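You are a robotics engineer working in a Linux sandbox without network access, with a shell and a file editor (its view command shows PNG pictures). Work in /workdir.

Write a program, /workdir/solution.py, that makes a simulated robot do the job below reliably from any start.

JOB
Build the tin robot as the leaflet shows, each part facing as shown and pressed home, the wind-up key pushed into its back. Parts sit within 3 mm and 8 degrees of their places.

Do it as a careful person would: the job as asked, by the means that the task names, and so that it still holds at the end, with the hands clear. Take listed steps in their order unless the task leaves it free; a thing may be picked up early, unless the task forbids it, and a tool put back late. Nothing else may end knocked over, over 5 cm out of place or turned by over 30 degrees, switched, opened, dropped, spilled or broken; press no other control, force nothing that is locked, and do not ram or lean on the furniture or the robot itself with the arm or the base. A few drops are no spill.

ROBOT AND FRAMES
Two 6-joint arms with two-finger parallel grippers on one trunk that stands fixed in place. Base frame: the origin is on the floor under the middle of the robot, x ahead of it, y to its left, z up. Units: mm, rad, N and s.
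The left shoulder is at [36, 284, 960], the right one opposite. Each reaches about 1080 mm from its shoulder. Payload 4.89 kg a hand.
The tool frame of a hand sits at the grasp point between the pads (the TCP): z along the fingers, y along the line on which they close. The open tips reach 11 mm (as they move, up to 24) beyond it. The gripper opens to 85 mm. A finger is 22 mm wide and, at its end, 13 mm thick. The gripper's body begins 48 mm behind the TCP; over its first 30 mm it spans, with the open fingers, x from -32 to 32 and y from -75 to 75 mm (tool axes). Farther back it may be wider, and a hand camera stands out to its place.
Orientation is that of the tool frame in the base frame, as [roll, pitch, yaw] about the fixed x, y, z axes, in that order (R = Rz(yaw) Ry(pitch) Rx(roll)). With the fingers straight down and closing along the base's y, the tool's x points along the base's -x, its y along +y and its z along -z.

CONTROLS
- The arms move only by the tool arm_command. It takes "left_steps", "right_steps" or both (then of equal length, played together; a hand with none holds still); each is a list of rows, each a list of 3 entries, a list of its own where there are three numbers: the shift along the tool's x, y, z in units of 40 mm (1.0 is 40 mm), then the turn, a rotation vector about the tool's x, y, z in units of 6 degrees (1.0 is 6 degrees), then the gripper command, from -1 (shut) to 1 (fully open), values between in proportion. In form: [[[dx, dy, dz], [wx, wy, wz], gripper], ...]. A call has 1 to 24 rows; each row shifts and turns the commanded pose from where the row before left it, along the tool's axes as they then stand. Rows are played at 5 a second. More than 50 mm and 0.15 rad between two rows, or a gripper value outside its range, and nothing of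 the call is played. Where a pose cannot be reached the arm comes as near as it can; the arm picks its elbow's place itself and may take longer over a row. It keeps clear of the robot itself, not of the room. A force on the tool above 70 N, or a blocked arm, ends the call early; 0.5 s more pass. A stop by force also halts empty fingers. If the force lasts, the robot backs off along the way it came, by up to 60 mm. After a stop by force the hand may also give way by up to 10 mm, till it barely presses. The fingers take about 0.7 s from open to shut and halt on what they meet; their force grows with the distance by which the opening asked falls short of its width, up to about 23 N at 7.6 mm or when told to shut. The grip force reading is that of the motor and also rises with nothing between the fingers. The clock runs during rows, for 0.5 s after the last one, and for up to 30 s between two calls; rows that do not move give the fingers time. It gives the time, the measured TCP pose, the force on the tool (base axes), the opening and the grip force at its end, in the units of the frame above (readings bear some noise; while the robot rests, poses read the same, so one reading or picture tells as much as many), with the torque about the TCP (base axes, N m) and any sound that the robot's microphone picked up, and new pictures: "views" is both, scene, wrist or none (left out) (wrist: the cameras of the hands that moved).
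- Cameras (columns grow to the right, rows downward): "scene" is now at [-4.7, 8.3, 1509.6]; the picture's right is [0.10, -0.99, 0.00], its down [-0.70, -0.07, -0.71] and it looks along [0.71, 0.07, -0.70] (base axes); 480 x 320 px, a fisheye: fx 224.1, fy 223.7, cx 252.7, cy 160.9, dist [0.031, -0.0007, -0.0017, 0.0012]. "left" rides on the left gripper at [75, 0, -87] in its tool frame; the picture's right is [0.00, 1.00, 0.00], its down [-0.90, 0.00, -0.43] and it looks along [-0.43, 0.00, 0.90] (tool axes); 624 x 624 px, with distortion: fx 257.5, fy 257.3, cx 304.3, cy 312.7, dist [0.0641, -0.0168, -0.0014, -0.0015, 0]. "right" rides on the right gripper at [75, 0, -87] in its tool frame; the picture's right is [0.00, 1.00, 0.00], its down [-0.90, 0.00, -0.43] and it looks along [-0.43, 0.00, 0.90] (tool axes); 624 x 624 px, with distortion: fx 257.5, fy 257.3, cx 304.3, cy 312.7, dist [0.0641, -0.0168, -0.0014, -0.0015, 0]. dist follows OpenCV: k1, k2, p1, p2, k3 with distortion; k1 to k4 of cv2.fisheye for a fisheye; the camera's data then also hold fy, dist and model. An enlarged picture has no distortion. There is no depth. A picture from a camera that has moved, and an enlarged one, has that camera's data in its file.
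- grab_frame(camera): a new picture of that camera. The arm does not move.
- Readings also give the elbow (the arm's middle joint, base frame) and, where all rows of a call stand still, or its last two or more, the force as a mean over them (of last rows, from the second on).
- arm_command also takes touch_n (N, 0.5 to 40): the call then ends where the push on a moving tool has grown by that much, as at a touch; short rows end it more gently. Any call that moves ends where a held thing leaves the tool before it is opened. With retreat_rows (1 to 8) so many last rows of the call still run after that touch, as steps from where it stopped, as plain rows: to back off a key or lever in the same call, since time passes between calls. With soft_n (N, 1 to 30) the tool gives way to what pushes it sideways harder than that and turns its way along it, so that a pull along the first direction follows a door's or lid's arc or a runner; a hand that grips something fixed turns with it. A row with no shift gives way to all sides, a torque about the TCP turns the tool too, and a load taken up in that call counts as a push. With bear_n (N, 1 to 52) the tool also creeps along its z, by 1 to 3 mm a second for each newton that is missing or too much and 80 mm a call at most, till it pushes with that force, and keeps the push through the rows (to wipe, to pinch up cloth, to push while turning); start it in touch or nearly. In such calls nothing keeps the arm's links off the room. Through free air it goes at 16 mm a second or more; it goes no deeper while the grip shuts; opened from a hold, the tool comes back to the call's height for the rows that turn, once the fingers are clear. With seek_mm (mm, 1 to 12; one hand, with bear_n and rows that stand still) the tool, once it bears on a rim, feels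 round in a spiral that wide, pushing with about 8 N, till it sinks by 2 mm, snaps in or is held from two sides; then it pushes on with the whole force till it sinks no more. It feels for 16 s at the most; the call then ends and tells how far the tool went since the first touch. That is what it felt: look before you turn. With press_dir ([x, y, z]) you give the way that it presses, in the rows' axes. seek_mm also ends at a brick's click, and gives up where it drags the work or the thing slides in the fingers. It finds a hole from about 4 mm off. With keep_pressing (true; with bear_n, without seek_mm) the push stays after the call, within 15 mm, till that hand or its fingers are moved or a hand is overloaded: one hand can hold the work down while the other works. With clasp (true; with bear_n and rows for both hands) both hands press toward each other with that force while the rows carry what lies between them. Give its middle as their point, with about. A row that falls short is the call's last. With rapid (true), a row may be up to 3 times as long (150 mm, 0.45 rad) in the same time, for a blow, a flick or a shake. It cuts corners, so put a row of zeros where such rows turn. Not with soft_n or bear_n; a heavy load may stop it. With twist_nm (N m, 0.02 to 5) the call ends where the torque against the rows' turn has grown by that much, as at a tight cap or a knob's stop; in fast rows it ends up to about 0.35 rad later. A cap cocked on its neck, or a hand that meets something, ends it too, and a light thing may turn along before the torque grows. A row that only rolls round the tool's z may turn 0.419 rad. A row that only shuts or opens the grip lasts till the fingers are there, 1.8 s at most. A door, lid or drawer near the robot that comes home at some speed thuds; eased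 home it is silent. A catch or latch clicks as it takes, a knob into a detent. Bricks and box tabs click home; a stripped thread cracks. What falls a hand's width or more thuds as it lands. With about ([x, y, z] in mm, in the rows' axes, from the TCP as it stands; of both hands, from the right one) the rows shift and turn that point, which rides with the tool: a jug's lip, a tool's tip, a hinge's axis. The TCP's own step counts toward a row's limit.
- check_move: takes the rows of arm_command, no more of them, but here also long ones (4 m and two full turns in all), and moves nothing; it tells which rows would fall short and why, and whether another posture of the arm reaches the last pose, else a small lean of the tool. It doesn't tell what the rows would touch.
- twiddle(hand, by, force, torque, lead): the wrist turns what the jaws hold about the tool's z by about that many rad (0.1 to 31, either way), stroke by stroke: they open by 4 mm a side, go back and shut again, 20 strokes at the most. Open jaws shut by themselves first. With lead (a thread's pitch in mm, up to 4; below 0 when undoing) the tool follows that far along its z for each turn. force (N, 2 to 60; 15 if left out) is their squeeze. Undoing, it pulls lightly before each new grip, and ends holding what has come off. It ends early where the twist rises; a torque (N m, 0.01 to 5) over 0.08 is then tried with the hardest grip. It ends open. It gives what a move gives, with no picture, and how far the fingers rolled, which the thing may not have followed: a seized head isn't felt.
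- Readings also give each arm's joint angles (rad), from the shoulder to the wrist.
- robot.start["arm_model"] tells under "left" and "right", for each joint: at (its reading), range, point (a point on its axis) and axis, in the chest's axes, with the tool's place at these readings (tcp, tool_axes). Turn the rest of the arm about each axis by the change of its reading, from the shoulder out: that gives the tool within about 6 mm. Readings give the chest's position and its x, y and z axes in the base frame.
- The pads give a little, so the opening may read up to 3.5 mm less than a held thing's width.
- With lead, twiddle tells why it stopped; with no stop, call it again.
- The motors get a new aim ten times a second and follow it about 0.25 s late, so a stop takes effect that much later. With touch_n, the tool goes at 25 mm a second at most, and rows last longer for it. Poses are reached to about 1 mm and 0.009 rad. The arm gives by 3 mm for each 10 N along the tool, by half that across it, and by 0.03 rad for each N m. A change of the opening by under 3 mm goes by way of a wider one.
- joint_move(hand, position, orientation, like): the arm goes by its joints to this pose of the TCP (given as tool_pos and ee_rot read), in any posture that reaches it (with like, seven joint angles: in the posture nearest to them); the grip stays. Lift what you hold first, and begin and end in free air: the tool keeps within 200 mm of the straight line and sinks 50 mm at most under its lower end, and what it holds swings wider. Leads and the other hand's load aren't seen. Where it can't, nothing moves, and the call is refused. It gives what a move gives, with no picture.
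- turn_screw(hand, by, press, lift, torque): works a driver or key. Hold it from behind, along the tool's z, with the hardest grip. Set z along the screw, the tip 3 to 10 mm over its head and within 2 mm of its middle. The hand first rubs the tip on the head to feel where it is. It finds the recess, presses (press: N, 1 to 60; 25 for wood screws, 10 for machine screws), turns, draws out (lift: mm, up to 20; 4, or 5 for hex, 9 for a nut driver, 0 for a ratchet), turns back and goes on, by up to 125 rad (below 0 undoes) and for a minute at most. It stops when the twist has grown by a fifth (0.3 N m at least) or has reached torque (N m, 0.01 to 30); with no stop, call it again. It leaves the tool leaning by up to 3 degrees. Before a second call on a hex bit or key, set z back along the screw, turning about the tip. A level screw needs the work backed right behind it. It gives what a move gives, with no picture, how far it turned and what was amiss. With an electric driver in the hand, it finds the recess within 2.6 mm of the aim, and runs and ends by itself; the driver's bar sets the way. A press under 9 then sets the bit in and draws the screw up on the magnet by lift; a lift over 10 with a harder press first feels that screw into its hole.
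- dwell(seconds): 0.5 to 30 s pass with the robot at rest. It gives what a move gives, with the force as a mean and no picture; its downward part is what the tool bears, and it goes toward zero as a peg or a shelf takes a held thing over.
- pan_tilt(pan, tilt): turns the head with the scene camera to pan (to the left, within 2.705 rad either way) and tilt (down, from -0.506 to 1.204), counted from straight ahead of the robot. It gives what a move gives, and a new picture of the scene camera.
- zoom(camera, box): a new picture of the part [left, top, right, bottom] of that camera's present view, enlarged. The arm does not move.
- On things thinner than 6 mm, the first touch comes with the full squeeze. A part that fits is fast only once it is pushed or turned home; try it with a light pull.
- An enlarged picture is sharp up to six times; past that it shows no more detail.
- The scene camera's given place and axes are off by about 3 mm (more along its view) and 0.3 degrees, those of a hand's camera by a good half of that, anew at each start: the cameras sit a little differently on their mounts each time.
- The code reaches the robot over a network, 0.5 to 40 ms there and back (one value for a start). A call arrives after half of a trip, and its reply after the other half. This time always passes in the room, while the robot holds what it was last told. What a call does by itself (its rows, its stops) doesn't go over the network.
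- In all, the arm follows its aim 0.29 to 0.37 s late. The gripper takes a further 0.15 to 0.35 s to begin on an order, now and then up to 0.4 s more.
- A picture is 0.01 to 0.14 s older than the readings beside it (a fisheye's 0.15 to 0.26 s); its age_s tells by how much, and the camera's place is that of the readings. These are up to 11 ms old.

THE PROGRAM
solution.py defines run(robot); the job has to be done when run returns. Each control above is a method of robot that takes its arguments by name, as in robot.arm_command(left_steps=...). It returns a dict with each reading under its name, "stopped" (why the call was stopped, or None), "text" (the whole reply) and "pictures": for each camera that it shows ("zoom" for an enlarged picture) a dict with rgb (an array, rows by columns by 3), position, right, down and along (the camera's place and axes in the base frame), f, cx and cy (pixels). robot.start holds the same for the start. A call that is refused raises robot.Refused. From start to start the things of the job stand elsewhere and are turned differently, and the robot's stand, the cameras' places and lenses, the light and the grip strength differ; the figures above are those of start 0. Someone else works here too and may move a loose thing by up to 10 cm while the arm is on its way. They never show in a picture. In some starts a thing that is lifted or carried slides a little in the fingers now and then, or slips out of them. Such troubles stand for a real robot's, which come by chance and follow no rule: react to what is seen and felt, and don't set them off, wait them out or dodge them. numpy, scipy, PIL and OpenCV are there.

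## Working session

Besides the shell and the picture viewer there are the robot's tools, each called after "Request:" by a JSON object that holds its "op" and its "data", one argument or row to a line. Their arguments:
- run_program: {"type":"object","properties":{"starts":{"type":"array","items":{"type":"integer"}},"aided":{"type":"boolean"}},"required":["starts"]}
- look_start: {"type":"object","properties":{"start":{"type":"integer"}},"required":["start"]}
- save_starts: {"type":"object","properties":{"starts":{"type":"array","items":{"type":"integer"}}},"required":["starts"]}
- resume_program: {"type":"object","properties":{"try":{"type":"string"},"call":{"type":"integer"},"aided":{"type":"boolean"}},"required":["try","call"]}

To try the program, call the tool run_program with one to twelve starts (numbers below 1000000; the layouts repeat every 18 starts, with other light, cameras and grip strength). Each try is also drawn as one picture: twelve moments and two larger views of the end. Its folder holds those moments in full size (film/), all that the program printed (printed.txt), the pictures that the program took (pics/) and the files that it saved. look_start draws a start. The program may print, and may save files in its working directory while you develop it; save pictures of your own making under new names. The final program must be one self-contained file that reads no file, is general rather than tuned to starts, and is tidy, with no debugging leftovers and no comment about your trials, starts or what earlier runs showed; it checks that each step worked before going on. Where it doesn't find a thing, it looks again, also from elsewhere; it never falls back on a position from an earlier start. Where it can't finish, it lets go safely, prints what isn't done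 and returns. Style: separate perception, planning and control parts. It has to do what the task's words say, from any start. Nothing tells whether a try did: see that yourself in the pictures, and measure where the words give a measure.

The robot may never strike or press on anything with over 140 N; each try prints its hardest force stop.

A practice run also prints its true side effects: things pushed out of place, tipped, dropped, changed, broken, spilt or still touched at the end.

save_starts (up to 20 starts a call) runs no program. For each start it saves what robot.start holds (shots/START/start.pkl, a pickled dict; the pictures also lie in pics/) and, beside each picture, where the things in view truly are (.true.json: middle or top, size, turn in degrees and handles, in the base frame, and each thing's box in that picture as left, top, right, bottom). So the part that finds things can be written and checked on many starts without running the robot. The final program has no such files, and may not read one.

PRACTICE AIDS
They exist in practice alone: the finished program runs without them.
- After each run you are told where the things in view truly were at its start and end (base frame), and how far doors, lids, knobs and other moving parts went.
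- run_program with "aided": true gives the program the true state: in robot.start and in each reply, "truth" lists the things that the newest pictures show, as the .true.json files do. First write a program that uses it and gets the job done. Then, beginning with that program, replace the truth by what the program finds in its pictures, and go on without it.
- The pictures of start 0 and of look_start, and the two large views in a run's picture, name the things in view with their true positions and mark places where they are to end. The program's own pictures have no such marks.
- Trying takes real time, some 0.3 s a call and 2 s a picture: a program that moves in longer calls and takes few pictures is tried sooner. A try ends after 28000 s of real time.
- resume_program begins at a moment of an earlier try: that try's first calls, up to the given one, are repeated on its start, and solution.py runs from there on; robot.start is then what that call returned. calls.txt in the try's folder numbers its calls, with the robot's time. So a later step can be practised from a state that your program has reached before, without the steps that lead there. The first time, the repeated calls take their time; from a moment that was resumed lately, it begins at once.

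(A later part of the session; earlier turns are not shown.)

View /tmp/ov1.png

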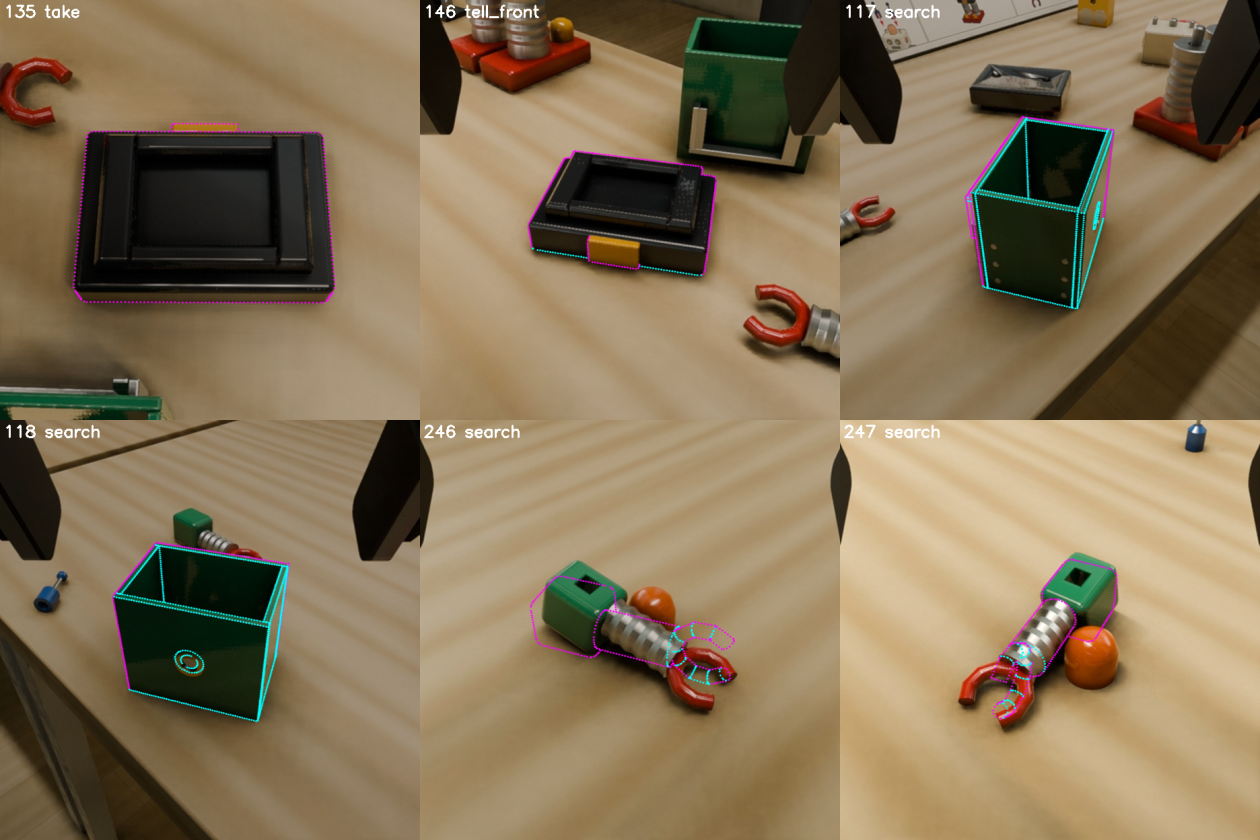

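View /tmp/ov.png

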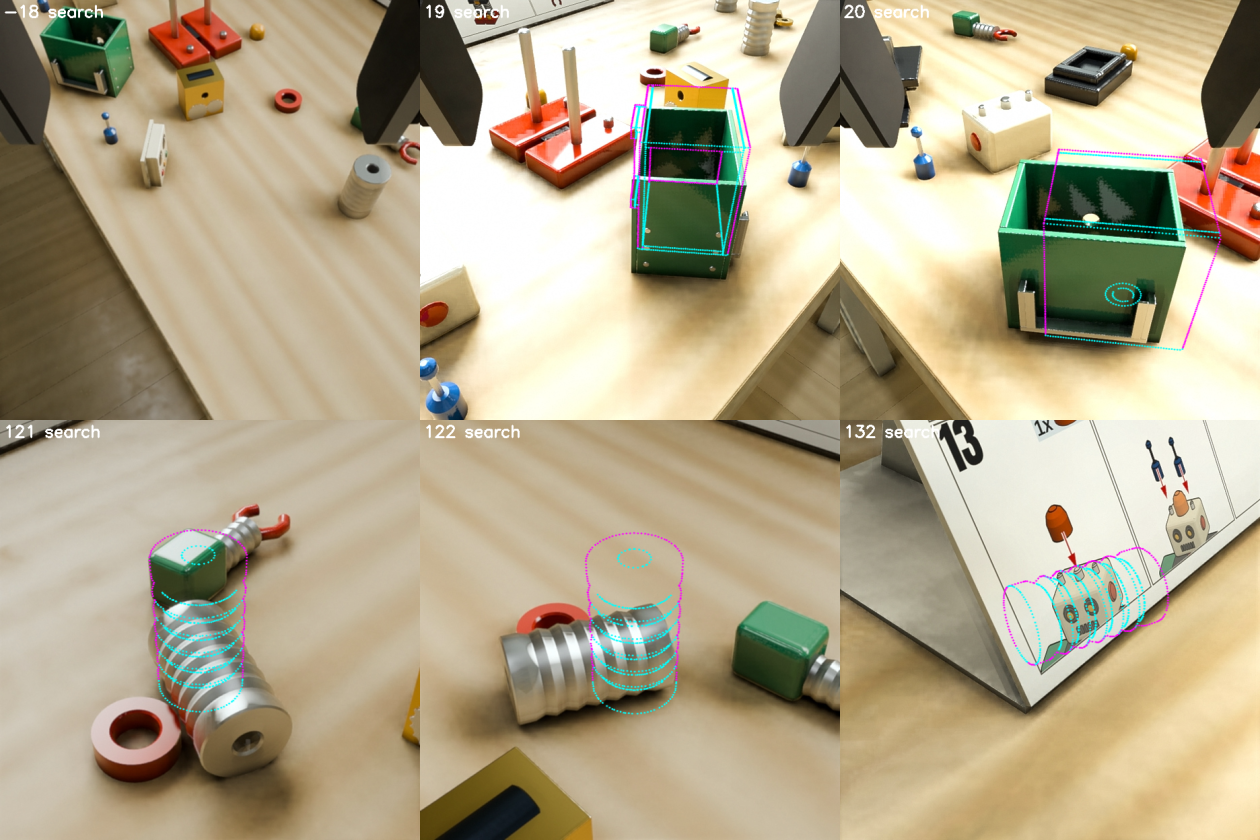

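```bash
cd /workdir; ls; wc -l src/*; cat build.sh
```

```text
__pycache__
build.sh
dev
pics
runs
shots
solution.py
src
start0
truth.py
  361 src/a_shapes.py
  218 src/b_fit.py
  238 src/c_find.py
  182 src/d_plan.py
  271 src/e_grasp.py
  150 src/f_control.py
  568 src/g_job.py
 1988 total
#!/bin/bash
# build.sh [dev [python lines]]: concatenates src into solution.py, with "dev" also the tracing harness
cd /workdir; cat src/[a-z]_*.py > dev/core.py; cp dev/core.py solution.py
if [ "$1" = dev ]; then cat dev/trace.py >> solution.py; shift; for l in "$@"; do if [ -f "$l" ]; then cat "$l"; else echo "$l"; fi; done >> solution.py; fi
python3 -m py_compile solution.py
```

```bash
cd /workdir; cat src/a_shapes.py src/b_fit.py
```

```text
"""Build the tin robot of the leaflet with two arms.

Sections: geometry and part shapes, perception, planning, control, and the job.
Lengths are in mm and angles in rad; poses are 4 x 4 matrices. In a part's own
frame z points up from its underside and its front faces -y.
"""
import collections
import contextlib
import functools
import heapq
import itertools
import re

import cv2
import numpy as np
from scipy.ndimage import maximum_filter, minimum_filter1d, uniform_filter1d
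from scipy.spatial import ConvexHull
from scipy.spatial.transform import Rotation

TABLE_Z = 740.0
HANDS = ('left', 'right')
OPEN = 85.0
inv = np.linalg.inv
norm = np.linalg.norm


# ----------------------------------------------------------------- geometry

def shift(x=0.0, y=0.0, z=0.0):
    pose = np.eye(4)
    pose[:3, 3] = x, y, z
    return pose


def turn(x=0.0, y=0.0, z=0.0):
    """The pose that turns by this rotation vector."""
    pose = np.eye(4)
    pose[:3, :3] = cv2.Rodrigues(np.array([x, y, z], float))[0]
    return pose


def apply(pose, points):
    return np.asarray(points, float) @ pose[:3, :3].T + pose[:3, 3]


def rotvec(matrix):
    return Rotation.from_matrix(matrix[:3, :3]).as_rotvec()


def yaw_of(pose):
    return np.arctan2(pose[1, 0], pose[0, 0])


def wrap(angle, period=2 * np.pi):
    return (angle + period / 2) % period - period / 2


def on_table(x, y, yaw=0.0):
    return shift(x, y, TABLE_Z) @ turn(z=yaw)


def block(x, y, z, radius=0.0):
    """Corner points of a box whose edges may be rounded."""
    levels = 3 if radius >= 2 else 2
    ways = [d for d in itertools.product(range(levels), repeat=3) if max(d) == levels - 1]
    ways = np.array(ways if radius else [(1, 1, 1)], float)
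    ways /= norm(ways, axis=1)[:, None]
    low, high = np.array([sorted(x), sorted(y), sorted(z)], float).T
    reach = (high - low) / 2 - radius + radius * ways
    return np.vstack([(low + high) / 2 + np.array(s) * reach for s in itertools.product((-1, 1), repeat=3)])


def lathe(profile, at=(0, 0, 0), axis='z', sides=24):
    """Points of a body of revolution with this (radius, height) profile."""
    angle = np.arange(sides) * 2 * np.pi / sides
    points = np.vstack([np.c_[r * np.cos(angle), r * np.sin(angle), np.full(sides, h)] for r, h in profile])
    return points[:, {'z': [0, 1, 2], 'y': [0, 2, 1], 'x': [2, 0, 1]}[axis]] + at


def pin(radius, foot, top, x=0.0, y=0.0, chamfer=1.0):
    return lathe([(radius, foot), (radius, top - chamfer), (radius - chamfer, top)], (x, y, 0), sides=20)


def circle(radius, height, at=(0, 0, 0), axis='z', side=1):
    """A mark on a surface: its points and the way that the surface faces."""
    return lathe([(radius, height)], at, axis), side * np.eye(3)['xyz'.index(axis)]


def scatter(faces, count):
    """Points spread evenly over triangles (each a colour, corners and a normal), with their normals and colours."""
    colours, corners, normals = (np.array(column) for column in zip(*faces))
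    area = np.cumsum(norm(np.cross(corners[:, 1] - corners[:, 0], corners[:, 2] - corners[:, 0]), axis=1))
    face = np.searchsorted(area, (np.arange(count) + 0.5) * area[-1] / count)
    blend = np.random.default_rng(0).dirichlet((1, 1, 1), count)
    return np.einsum('nk,nkj->nj', blend, corners[face]), normals[face], colours[face]


class Shape:
    """A union of coloured convex solids, with circles marked on them."""

    def __init__(self, solids, marks=()):
        self.solids = solids
        self.points = np.vstack([points for _, points in solids])
        self.low, self.high = self.points.min(0), self.points.max(0)
        self.middle = (self.low + self.high) / 2
        self.radius = norm(self.points - self.middle, axis=1).max()
        self.hulls, ends, normals, faces, colours = [], [], [], [], []
        for colour, points in solids:
            hull = ConvexHull(points)
            face, k = np.nonzero(hull.neighbors > np.arange(len(hull.neighbors))[:, None])
            pair = np.stack([hull.equations[face, :3], hull.equations[hull.neighbors[face, k], :3]], 1)
            bent = (pair[:, 0] * pair[:, 1]).sum(1) < 0.9999
            corners = np.c_[hull.simplices[face, (k + 1) % 3], hull.simplices[face, (k + 2) % 3]]
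            ends.append(points[corners[bent]])
            normals.append(pair[bent])
            colours += [colour] * bent.sum()
            centre = points.mean(0)
            planes = np.unique(hull.equations.round(4), axis=0)
            self.hulls.append((colour, centre, norm(points - centre, axis=1).max(), planes))
            faces += [(colour, points[s], e[:3]) for s, e in zip(hull.simplices, hull.equations)]
        for points, normal in marks:
            ends.append(np.stack([points, np.roll(points, 1, 0)], 1))
            normals.append(np.tile(normal, (len(points), 2, 1)))
        self.ends, self.normals = np.vstack(ends), np.vstack(normals)
        self.sharp = (self.normals[:, 0] * self.normals[:, 1]).sum(1) < 0.55
        self.sharp[len(colours):] = True
        self.edge_colour = np.array(colours + ['mark'] * (len(self.ends) - len(colours)))
        self.skin, self.skin_normal, self.skin_colour = scatter(faces, 900)
        self.cloud = scatter(faces, 16000)[0]
        self.centre = self.cloud.mean(0)

    def hides(self, points, eye, grow=-0.08, colours=None):
        """Which points this shape, grown by so much, hides from the eye; with colours, by a solid of their own."""
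        ray = eye - points
        length = norm(ray, axis=1)
        ray = ray / length[:, None]
        hidden = np.zeros(len(points), bool)

        def passing(centre, radius):
            offset = centre - points
            along = (offset * ray).sum(1)
            return ((offset ** 2).sum(1) - along ** 2 < (radius + 2 * max(grow, 0)) ** 2) & (along > -radius)

        if not passing(self.middle, self.radius).any():
            return hidden
        for colour, centre, radius, planes in self.hulls:
            k = np.nonzero(~hidden & passing(centre, radius) & (colours is None or colours == colour))[0]
            if len(k):
                slope = ray[k] @ planes[:, :3].T
                slope[np.abs(slope) < 1e-9] = 1e-9
                cross = -(points[k] @ planes[:, :3].T + planes[:, 3] - grow) / slope
                enter = np.where(slope < 0, cross, 0).max(1).clip(0)
                hidden[k] = enter < np.minimum(np.where(slope > 0, cross, 1e9).min(1), length[k])
        return hidden

    def outline(self, eye, gap):
        """Visible edge points so far apart, their directions, and how plain each edge should be."""
        facing = np.einsum('nkj,nj->nk', self.normals, eye - self.ends[:, 0]) > 0
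        contour = facing[:, 0] != facing[:, 1]
        edge = np.nonzero(contour | (facing[:, 0] & self.sharp))[0]
        way = self.ends[edge, 1] - self.ends[edge, 0]
        length = norm(way, axis=1)
        total = np.cumsum(length)
        station = np.arange(gap / 2, total[-1], gap)
        k = np.searchsorted(total, station)
        direction = way[k] / length[k, None]
        points = self.ends[edge[k], 1] - direction * (total[k] - station)[:, None]
        seen = ~self.hides(points, eye)
        points, edge = points[seen], edge[k][seen]
        backed = self.hides(points, 2 * points - eye, colours=self.edge_colour[edge])
        weight = np.where(contour[edge] & ~backed, 1.0, np.where(self.sharp[edge], 0.35, 0.0))
        return points[weight > 0], direction[seen][weight > 0], weight[weight > 0]

    def surface(self, eye):
        """Visible surface points, their colours, and how squarely they face the eye."""
        ray = eye - self.skin
        facing = (ray * self.skin_normal).sum(1) / norm(ray, axis=1)
        k = np.nonzero(facing > 0.2)[0]
        k = k[~self.hides(self.skin[k] + 0.1 * self.skin_normal[k], eye)]
        return self.skin[k], self.skin_colour[k], facing[k]


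# -------------------------------------------------------------- part shapes

SIDES = (-1, 1)


def feet_shape():
    solids = []
    for s in SIDES:
        solids += [('red', block((s * 3.3, s * 40.6), (-37.5, 37.5), (0, 15.9), 2)),
                   ('steel', pin(3.95, 15.9, 82, s * 22, 6.2)),
                   ('steel', pin(3.9, 15.9, 22.9, s * 22, -25))]
    return Shape(solids)


def leg_shape():
    solids = [('steel', lathe([(15, 0), (15, 6), (13, 9.5)])),
              ('steel', lathe([(13, 44.5), (15, 48), (15, 53.5), (14.5, 54)]))]
    solids += [('steel', lathe([(13, z - 3.5), (15, z), (13, z + 3.5)])) for z in range(13, 42, 7)]
    return Shape(solids, [circle(5.1, 54)])


def hip_shape():
    solids = [('black', block((-38.9, 38.9), (-26.9, 26.9), (0, 15.8), 1.9)),
              ('yellow', block((-11.1, 11.1), (-30.1, -26), (2, 14.5), 0.8))]
    for s in SIDES:
        solids += [('black', block((s * 20.8, s * 31.7), (-21.5, 21.5), (14, 24), 1.2)),
                   ('black', block((-23, 23), (s * 15, s * 21.5), (14, 24), 1.2))]
    return Shape(solids)


def motor_shape():
    drum = [(x, s * y, z) for x in (-12.7, 12.7) for s in SIDES for y, z in ((5.2, 44), (3.1, 45.6), (0.1, 46.3))]
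    solids = [('brass', block((-19.9, 19.9), (-13.9, 13.9), (0, 44))), ('black', np.array(drum))]
    return Shape(solids, [circle(3.55, s * 13.9, (0, 0, 30.2), 'y', s) for s in SIDES])


def chest_shape():
    solids = [('steel', block((-27.3, 27.3), (-31.5, -25), (10, 12)))]
    for s in SIDES:
        solids += [('green', block((-35, 35), (s * 25, s * 22.3), (0, 62))),
                   ('green', block((s * 35, s * 32.3), (-22.3, 22.3), (0, 62))),
                   ('steel', block((s * 24.6, s * 27.3), (-29, -25), (12, 35.5))),
                   ('steel', block((s * 20.8, s * 27.3), (-31.5, -29), (12, 35.5)))]
    return Shape(solids, [circle(r, 25.4, (0, 0, 30), 'y') for r in (7.1, 4.2)])


def panel_shape():
    solids = [('cream', block((-24, 24), (-3.1, 0), (0, 42))),
              ('cream', block((-20.1, 20.1), (-13.6, -1), (0, 42.1), 1.5))]
    solids += [('black', lathe([(7, -14.1), (7, -13)], (s * 9.5, 0, 30), 'y')) for s in SIDES]
    solids += [(colour, lathe([(3.15, -14.6), (3.15, -13)], (x, 0, 11), 'y', 12))
               for x, colour in ((-11, 'red'), (0, 'yellow'), (11, 'green'))]
    return Shape(solids)


def key_shape():
    solids = [('brass', lathe([(8, 0), (8, 18)], (0, 0, 7), 'y', 6)),
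              ('steel', lathe([(1.9, -34), (2.9, -33), (2.9, 0)], (0, 0, 7), 'y', 16))]
    solids += [('brass', lathe([(9.9, 5), (9.9, 9)], (s * 9.5, 25, 0))) for s in SIDES]
    return Shape(solids, [circle(4.45, 7 + 2 * up, (s * 9.5, 25, 0), side=up) for s in SIDES for up in SIDES])


def yoke_shape():
    arrow = [(x, y, z) for z in (29, 30.2) for x, y in ((0, -24), (-8.2, -16.7), (8.2, -16.7))]
    solids = [('black', block((-38.6, 38.6), (-24.9, 24.9), (22.3, 30), 0.8)),
              ('steel', block((-5.2, 5.2), (-5.2, 5.2), (28, 50.6), 1)),
              ('yellow', block((-11.1, 11.1), (-25.2, -24), (22.9, 29.6))),
              ('yellow', np.array(arrow))]
    for s in SIDES:
        solids += [('black', block((s * 36, s * 39), (-13.8, 13.8), (0, 23))),
                   ('black', block((s * 36, s * 64.1), (-13.8, 13.8), (0, 5), 0.5)),
                   ('steel', block((s * 48.6, s * 56.2), (-3.8, 3.8), (3, 15), 1))]
    return Shape(solids)


def arm_shape():
    around = np.arange(8) * np.pi / 4
    reach = 11.1 + 2.75 * np.cos(around)
    claw = [np.c_[reach * np.sin(a), reach * np.cos(a) - 54.8, 8.1 + 2.75 * np.sin(around)]
            for a in np.linspace(-2.42, 2.42, 9)]
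    solids = [('green', block((-10.9, 10.9), (-13.9, 13.9), (0, 24), 3.8)),
              ('steel', lathe([(7.8, -13.9), (7.8, -43.2)], (0, 0, 8.1), 'y', 16))]
    return Shape(solids + [('red', np.vstack(claw[k:k + 2])) for k in range(8)])


def head_shape():
    solids = [('cream', block((-25.9, 25.9), (-19.8, 19.8), (0, 36), 3.7)), ('steel', pin(4, 36, 42.9))]
    for s in SIDES:
        solids += [('steel', pin(2.55, 36, 42.9, s * 18.6, 0, 0.8)),
                   ('red', lathe([(6.7, s * 25), (6.7, s * 26.7), (6, s * 27.4)], (0, 0, 18.1), 'x')),
                   ('black', lathe([(6.9, -19), (6.9, -20)], (s * 11, 0, 22.5), 'y')),
                   ('yellow', lathe([(3.6, -19), (3.6, -21)], (s * 11, 0, 22.5), 'y', 12))]
    return Shape(solids)


def aerial_shape():
    return Shape([('blue', lathe([(6, 0), (6, 13), (2.7, 16.3)])),
                  ('steel', lathe([(1.3, 16.3), (1.3, 32)], sides=10)),
                  ('blue', lathe([(1.5, 30.5), (3.55, 32.9), (3.55, 34.9), (1.5, 37.2)], sides=16))])


SHAPES = {
    'feet': feet_shape(), 'leg': leg_shape(), 'hip': hip_shape(), 'motor': motor_shape(),
    'chest': chest_shape(), 'panel': panel_shape(), 'key': key_shape(), 'yoke': yoke_shape(),
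    'arm': arm_shape(), 'head': head_shape(), 'aerial': aerial_shape(),
    'lamp': Shape([('yellow', lathe([(8.95, 0), (8.95, 8.6), (7.65, 12), (3.7, 13.6)]))]),
    'beacon': Shape([('orange', lathe([(9.9, 0), (9.9, 10.4), (8.25, 15.3), (4.65, 18.7)]))]),
    'collar': Shape([('red', lathe([(14.05, 0), (14.05, 9)], sides=32))], [circle(8.4, 9), circle(8.4, 0, side=-1)]),
}
ROUND = ('lamp', 'leg', 'collar', 'beacon', 'aerial')
REVERSIBLE = ('leg', 'collar', 'key')


def laid(kind, pose):
    """A part turned as in this pose, and touching the plane z = 0 near the origin."""
    return shift(*-pose[:2, 3], -apply(pose, SHAPES[kind].points)[:, 2].min()) @ pose


@functools.lru_cache(maxsize=None)
def rests(kind):
    """The poses in which a part can lie on the plane z = 0, the most upright first."""
    shape, found = SHAPES[kind], [np.eye(4)]
    rocking = lathe([(0.18, -0.9837)], sides=12)[slice(3, None, 6) if kind in ROUND else slice(None)]
    for down in sorted(ConvexHull(shape.points).equations, key=lambda plane: -plane[3] - plane[:3] @ shape.centre):
        heading = np.pi if kind in ROUND else np.arctan2(down[0], down[1])
        pose = turn(x=-np.arccos(np.clip(-down[2], -1, 1))) @ turn(z=heading)
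        points = apply(pose, shape.points - shape.centre)
        stable = (points @ rocking.T).max(0).min() > -points[:, 2].min() - 0.03
        new = all(pose[2, :3] @ other[2, :3] < 0.95 for other in found)
        if stable and new and not (kind in REVERSIBLE and pose[2, 2] < -0.9):
            found.append(laid(kind, pose))
    return sorted(found, key=lambda pose: -pose[2, 2])


def fingertip(width):
    """How far the fingertips reach beyond the TCP at this opening."""
    return float(np.interp(width, (0, 10, 25, 40, 56, 71, 85), (24, 24.3, 23.7, 22.5, 19.9, 16, 10.7)))


def hand_blocks(width):
    """The hand as boxes (x, y and z ranges) in the tool frame."""
    tip, half = fingertip(width), width / 2
    blocks = [((-32, 32), (-75, 75), (-100, -48)), ((-39, 39), (-39, 39), (-290, -95)),
              ((-58, 0), (-18, 18), (-124, -82)), ((30, 102), (-17, 17), (-128, -81))]
    for s in SIDES:
        blocks += [((-11, 11), (s * half, s * (half + 13)), (tip - 40, tip)),
                   ((-15, 15), (s * (half + 1), s * min(half + 33, 75)), (tip - 58, tip - 38)),
                   ((-19, 19), (s * 52, s * 76), (-50, -33)),
                   ((-19, 19), (s * min(half, 10), s * (half + 14)), (-50, tip - 45))]
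    return blocks


class Thing:
    """A part of some kind at some pose; a trial copy knows the thing that it stands for."""

    def __init__(self, kind, pose, origin=None):
        self.kind, self.pose, self.origin = kind, pose, origin or self

    @property
    def shape(self):
        return SHAPES[self.kind]

    @property
    def middle(self):
        return apply(self.pose, self.shape.middle)

    @property
    def upright(self):
        return self.pose[2, 2] > 0.95

    @property
    def resting(self):
        """Whether it would stay as it is on the table."""
        return any(rest[2, :3] @ self.pose[2, :3] > 0.99 for rest in rests(self.kind))

    @property
    def spins(self):
        """Whether it looks the same when turned about the vertical."""
        return self.kind in ROUND and abs(self.pose[2, 2]) > 0.95


# --------------------------------------------------------------- perception

CAMERA_IN_TOOL = shift(75, 0, -87.5) @ turn(y=-0.4457) @ turn(z=np.pi / 2)


def mounted(error):
    """The pose by which a camera is off, from its shift, turn and focal error."""
    return shift(*error[:3]) @ turn(*error[3:6])


def orientation(normals):
    """Which of 8 orientations each edge has."""
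    return np.round(np.arctan2(normals[:, 1], normals[:, 0]) * 8 / np.pi).astype(int) % 8


class View:
    """An enlarged (pinhole) picture with the camera that took it."""

    def __init__(self, picture, camera, error, hands=()):
        self.rgb, self.camera, self.hands = picture['rgb'], camera, hands
        self.centre = np.array([picture['cx'], picture['cy']], float)
        self.given = shift(*picture['position'])
        axes = np.array([picture['right'], picture['down'], picture['along']]).T
        self.given[:3, :3] = Rotation.from_matrix(axes).as_matrix()
        self.given_focal = picture['f']
        self.smooth = cv2.GaussianBlur(self.rgb.astype(np.float32) / 255, (0, 0), 0.8)
        self.correct(error)

    def correct(self, error):
        self.error = error
        self.pose = self.given @ mounted(error)
        self.eye = self.pose[:3, 3]
        self.focal = self.given_focal * (1 + error[6])

    def local(self, points):
        return (points - self.eye) @ self.pose[:3, :3]

    def project(self, points):
        local = self.local(points)
        return local[..., :2] / local[..., 2:].clip(1) * self.focal + self.centre

    def scale(self, point):
        """Pixels per mm at this point."""
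        return self.focal / max(self.local(point)[2], 1)

    def inside(self, pixels, margin=3):
        return ((pixels >= margin) & (pixels < len(self.rgb) - margin)).all(-1)

    def onto(self, pixels, height=TABLE_Z):
        """Where the rays of these pixels meet a level plane."""
        flat = (np.asarray(pixels, float) - self.centre) / self.focal
        rays = np.concatenate([flat, np.ones_like(flat[..., :1])], -1) @ self.pose[:3, :3].T
        return self.eye + rays * (height - self.eye[2]) / np.minimum(rays[..., 2:], -1e-3)

    def unhidden(self, points, blockers):
        """Which points are in the picture and hidden neither by the fingers nor by a blocker."""
        seen = self.inside(self.project(points))
        covers = [(b.shape, b.pose, -0.08) for b in blockers]
        covers += [(finger_shape(round(width), name == self.camera), tool, 0.8) for name, tool, width in self.hands]
        for shape, pose, grow in covers:
            back = inv(pose)
            if seen.any():
                seen[seen] = ~shape.hides(apply(back, points[seen]), apply(back, self.eye), grow)
        return seen

    def edge_distance(self):
        """For each of 8 orientations, how far (px) each pixel lies from an edge of about that orientation."""
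        slopes = np.stack([cv2.Sobel(self.smooth, cv2.CV_32F, *axis) for axis in ((1, 0), (0, 1))])
        size = np.hypot(*slopes)
        across, down = np.take_along_axis(slopes, size.argmax(2)[None, ..., None], 3)[..., 0]
        faint = 1000 * max(3.2 * np.median(size.max(2)), 0.07)
        edges = cv2.Canny((1000 * across).astype(np.int16), (1000 * down).astype(np.int16), faint, 1.6 * faint, L2gradient=True)
        angle = np.arctan2(down, across)
        alike = [(edges > 0) & (np.abs(wrap(angle - k * np.pi / 8, np.pi)) < 0.4) for k in range(8)]
        return np.stack([cv2.distanceTransform((~mask).astype(np.uint8), cv2.DIST_L2, 3) for mask in alike])

    def normals(self, points, direction):
        """The pixels of edge points, and the edges' normals in the picture."""
        pixels = self.project(points)
        tangent = self.project(points + 0.1 * direction) - pixels
        return pixels, np.c_[-tangent[:, 1], tangent[:, 0]] / (norm(tangent, axis=1)[:, None] + 1e-9)

    def edge_match(self, pixels, normals, tolerance):
        """From 0 to 1: how near these pixels lie to edges with these normals."""
        u, v = np.moveaxis((pixels + 0.5).clip(0, len(self.rgb) - 1).astype(int), -1, 0)
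        return 1 / (1 + (self.edge_distance[orientation(normals), v, u] / max(tolerance, 1.0)) ** 4)

    def edge_profiles(self, pixels, normals, half):
        """Edge strength along each normal, from -half to half pixels."""
        steps = np.arange(-half - 1, half + 2)[:, None]
        sideways = np.c_[-normals[:, 1], normals[:, 0]]
        colour = 0
        for offset in (-2, 0, 2):
            line = ((pixels + offset * sideways)[:, None] + normals[:, None] * steps).astype(np.float32)
            colour = colour + cv2.remap(self.smooth, line, None, cv2.INTER_LINEAR, borderMode=cv2.BORDER_REPLICATE)
        return norm(colour[:, 2:] - colour[:, :-2], axis=2) / 3


@functools.lru_cache(maxsize=None)
def finger_shape(width, own):
    """A hand as it hides things from its own camera or from another one."""
    blocks = hand_blocks(width)
    if own:
        blocks[:4] = [((-20, 20), (-24, 24), (-100, -48))]
    return Shape([('black', block(*b)) for b in blocks])


def visible_edges(things, view, blockers, gap):
    """Edge points of the things in the base frame, their directions and their weights."""
    found = [(np.zeros((0, 3)), np.zeros((0, 3)), np.zeros(0))]
    for thing in things:
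        if not view.inside(view.project(thing.middle), -thing.shape.radius * view.scale(thing.middle)) or \
                view.local(thing.middle)[2] < thing.shape.radius:
            continue
        points, direction, weight = thing.shape.outline(apply(inv(thing.pose), view.eye), gap)
        points = apply(thing.pose, points)
        seen = view.unhidden(points, [t for t in {*things, *blockers} if t is not thing])
        weight = weight * np.where(points[:, 2] < TABLE_Z + 1, 0.3, 1.0)
        found.append((points[seen], direction[seen] @ thing.pose[:3, :3].T, weight[seen]))
    return [np.concatenate(column) for column in zip(*found)]


def edge_offsets(view, points, direction, reach):
    """Pixels, normals, offsets (px) to the picture's edges within reach (px), and their strengths."""
    pixels, normals = view.normals(points, direction)
    half = int(3 * reach) + 2
    profile = view.edge_profiles(pixels, normals, half) ** 2
    peaks = (profile / (profile.max(1, keepdims=True) + 0.03 ** 2)) ** 2
    steps = np.arange(-half, half + 1)
    near = peaks * np.exp(-steps ** 2 / 2 / reach ** 2)
    offset = near @ steps / (near.sum(1) + 1e-9)
    peak = peaks * np.exp(-(steps - offset[:, None]) ** 2 / 2 / max(reach / 2, 1.2) ** 2)
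    offset = peak @ steps / (peak.sum(1) + 1e-9)
    return pixels, normals, offset, near.sum(1) / (near.sum(1) + 0.3)


def edge_equations(view, points, direction, weight, reach_mm):
    """Edge offsets (mm), their weights, and their slopes by a point's shift and by the camera's error."""
    scale = view.scale(points.mean(0))
    reach = max(reach_mm * scale, 1.0)
    pixels, normals, offset, strength = edge_offsets(view, points, direction, reach)
    local = view.local(points)
    slope = np.c_[normals, -(normals * local[:, :2]).sum(1) / local[:, 2]] * view.focal / local[:, 2:] / scale
    by_camera = np.c_[-slope, -np.cross(local, slope), (normals * (pixels - view.centre)).sum(1) / scale]
    weight = weight * strength / (1 + (offset / reach) ** 2)
    return offset / scale, weight, slope @ view.pose[:3, :3].T, by_camera


class Group:
    """Things that a fit moves as one, by about slack (shifts, then turns) along the axes of frame.

    After the fit, share is the part of their visible edges that the pictures confirm.
    """

    def __init__(self, things, slack, frame=None):
        self.things, self.slack = things, slack
        self.frame = shift(*things[0].pose[:3, 3]) if frame is None else frame
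        self.share = self.length = 0.0


def seek(group, views, blockers=(), count=1500):
    """Move a group to the best match within 2.5 times its slack, by ever finer random trials."""
    blockers, frame, slack = {*blockers, *group.things}, group.frame, np.array(group.slack)
    gap = 1.5 if len(group.things) == 1 else 3.0
    edges = [(view, *visible_edges(group.things, view, blockers, gap)) for view in views]
    edges = [(view, points, view.normals(points, way)[1], weight) for view, points, way, weight in edges if len(points) > 5]
    if not edges:
        return
    lever = np.sqrt(np.mean([norm(e[1] - frame[:3, 3], axis=1).mean() ** 2 for e in edges])) + 5
    random = np.random.default_rng(0)
    trials = np.vstack([np.zeros(6), random.normal(size=(2 * count, 6)).clip(-2.5, 2.5) * slack])
    for tolerance in (1.6, 0.9, 0.5, 0.35):
        turns = frame[:3, :3] @ Rotation.from_rotvec(trials[:, 3:]).as_matrix() @ frame[:3, :3].T
        origins = apply(frame, trials[:, :3])[:, None]
        score = sum(view.edge_match(view.project((points - frame[:3, 3]) @ turns.transpose(0, 2, 1) + origins),
                                    normals, tolerance * view.scale(points.mean(0))) @ weight
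                    for view, points, normals, weight in edges) / sum(e[3].sum() for e in edges)
        best = trials[np.argsort(0.004 * np.square(trials / slack).sum(1) - score)[:count // 30]]
        spread = np.minimum(slack / 2, np.repeat((0.6 * tolerance, 0.6 * tolerance / lever), 3))
        trials = np.vstack([best, np.repeat(best, 29, 0) + random.normal(size=(29 * len(best), 6)) * spread])
    for thing in group.things:
        thing.pose = frame @ mounted(best[0]) @ inv(frame) @ thing.pose


def fit(groups, views, blockers=(), camera_slack=(1e-6,) * 7, reach=1.5, gap=1.0):
    """Move the groups, and correct the views' cameras, till the shapes lie on the pictures' edges."""
    cameras = sorted({view.camera for view in views})
    blockers = {*blockers, *(thing for group in groups for thing in group.things)}
    stiffness = 1 / np.square(np.concatenate([g.slack for g in groups] + [camera_slack] * len(cameras)))
    own = np.arange(6 * len(groups)).reshape(-1, 6)
    lens = dict(zip(cameras, own.size + np.arange(7 * len(cameras)).reshape(-1, 7)))
    total = np.zeros(len(stiffness))
    for stage in (r for r in (4.0, 2.5, 1.5, 0.9, 0.5, 0.25) if r <= reach):
        edges = [(k, view, *visible_edges(g.things, view, blockers, gap)) for k, g in enumerate(groups) for view in views]
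        moved = [np.eye(4)] * len(groups)
        for _ in range(3):
            matrix, pull, tally = np.diag(stiffness), -stiffness * total, np.zeros((len(groups), 2))
            for k, view, points, direction, weight in edges:
                if len(points) > 5:
                    points, frame = apply(moved[k], points), groups[k].frame
                    offset, used, slope, by_camera = edge_equations(view, points, direction, weight, stage)
                    rows = np.c_[slope @ frame[:3, :3], np.cross(points - frame[:3, 3], slope) @ frame[:3, :3], by_camera]
                    index, weighted = np.r_[own[k], lens[view.camera]], rows.T * used * gap / (0.5 + stage) ** 2
                    matrix[np.ix_(index, index)] += weighted @ rows
                    pull[index] += weighted @ offset
                    tally[k] += used.sum() * gap, weight.sum() * gap
            step = np.linalg.solve(matrix, pull)
            total += step
            moved = [g.frame @ mounted(step[k]) @ inv(g.frame) @ m for g, k, m in zip(groups, own, moved)]
            for view in views:
                view.correct(view.error + step[lens[view.camera]])
        for group, move, (matched, length) in zip(groups, moved, tally):
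            group.share, group.length = matched / max(length, 8.0), length
            for thing in group.things:
                thing.pose = move @ thing.pose
```

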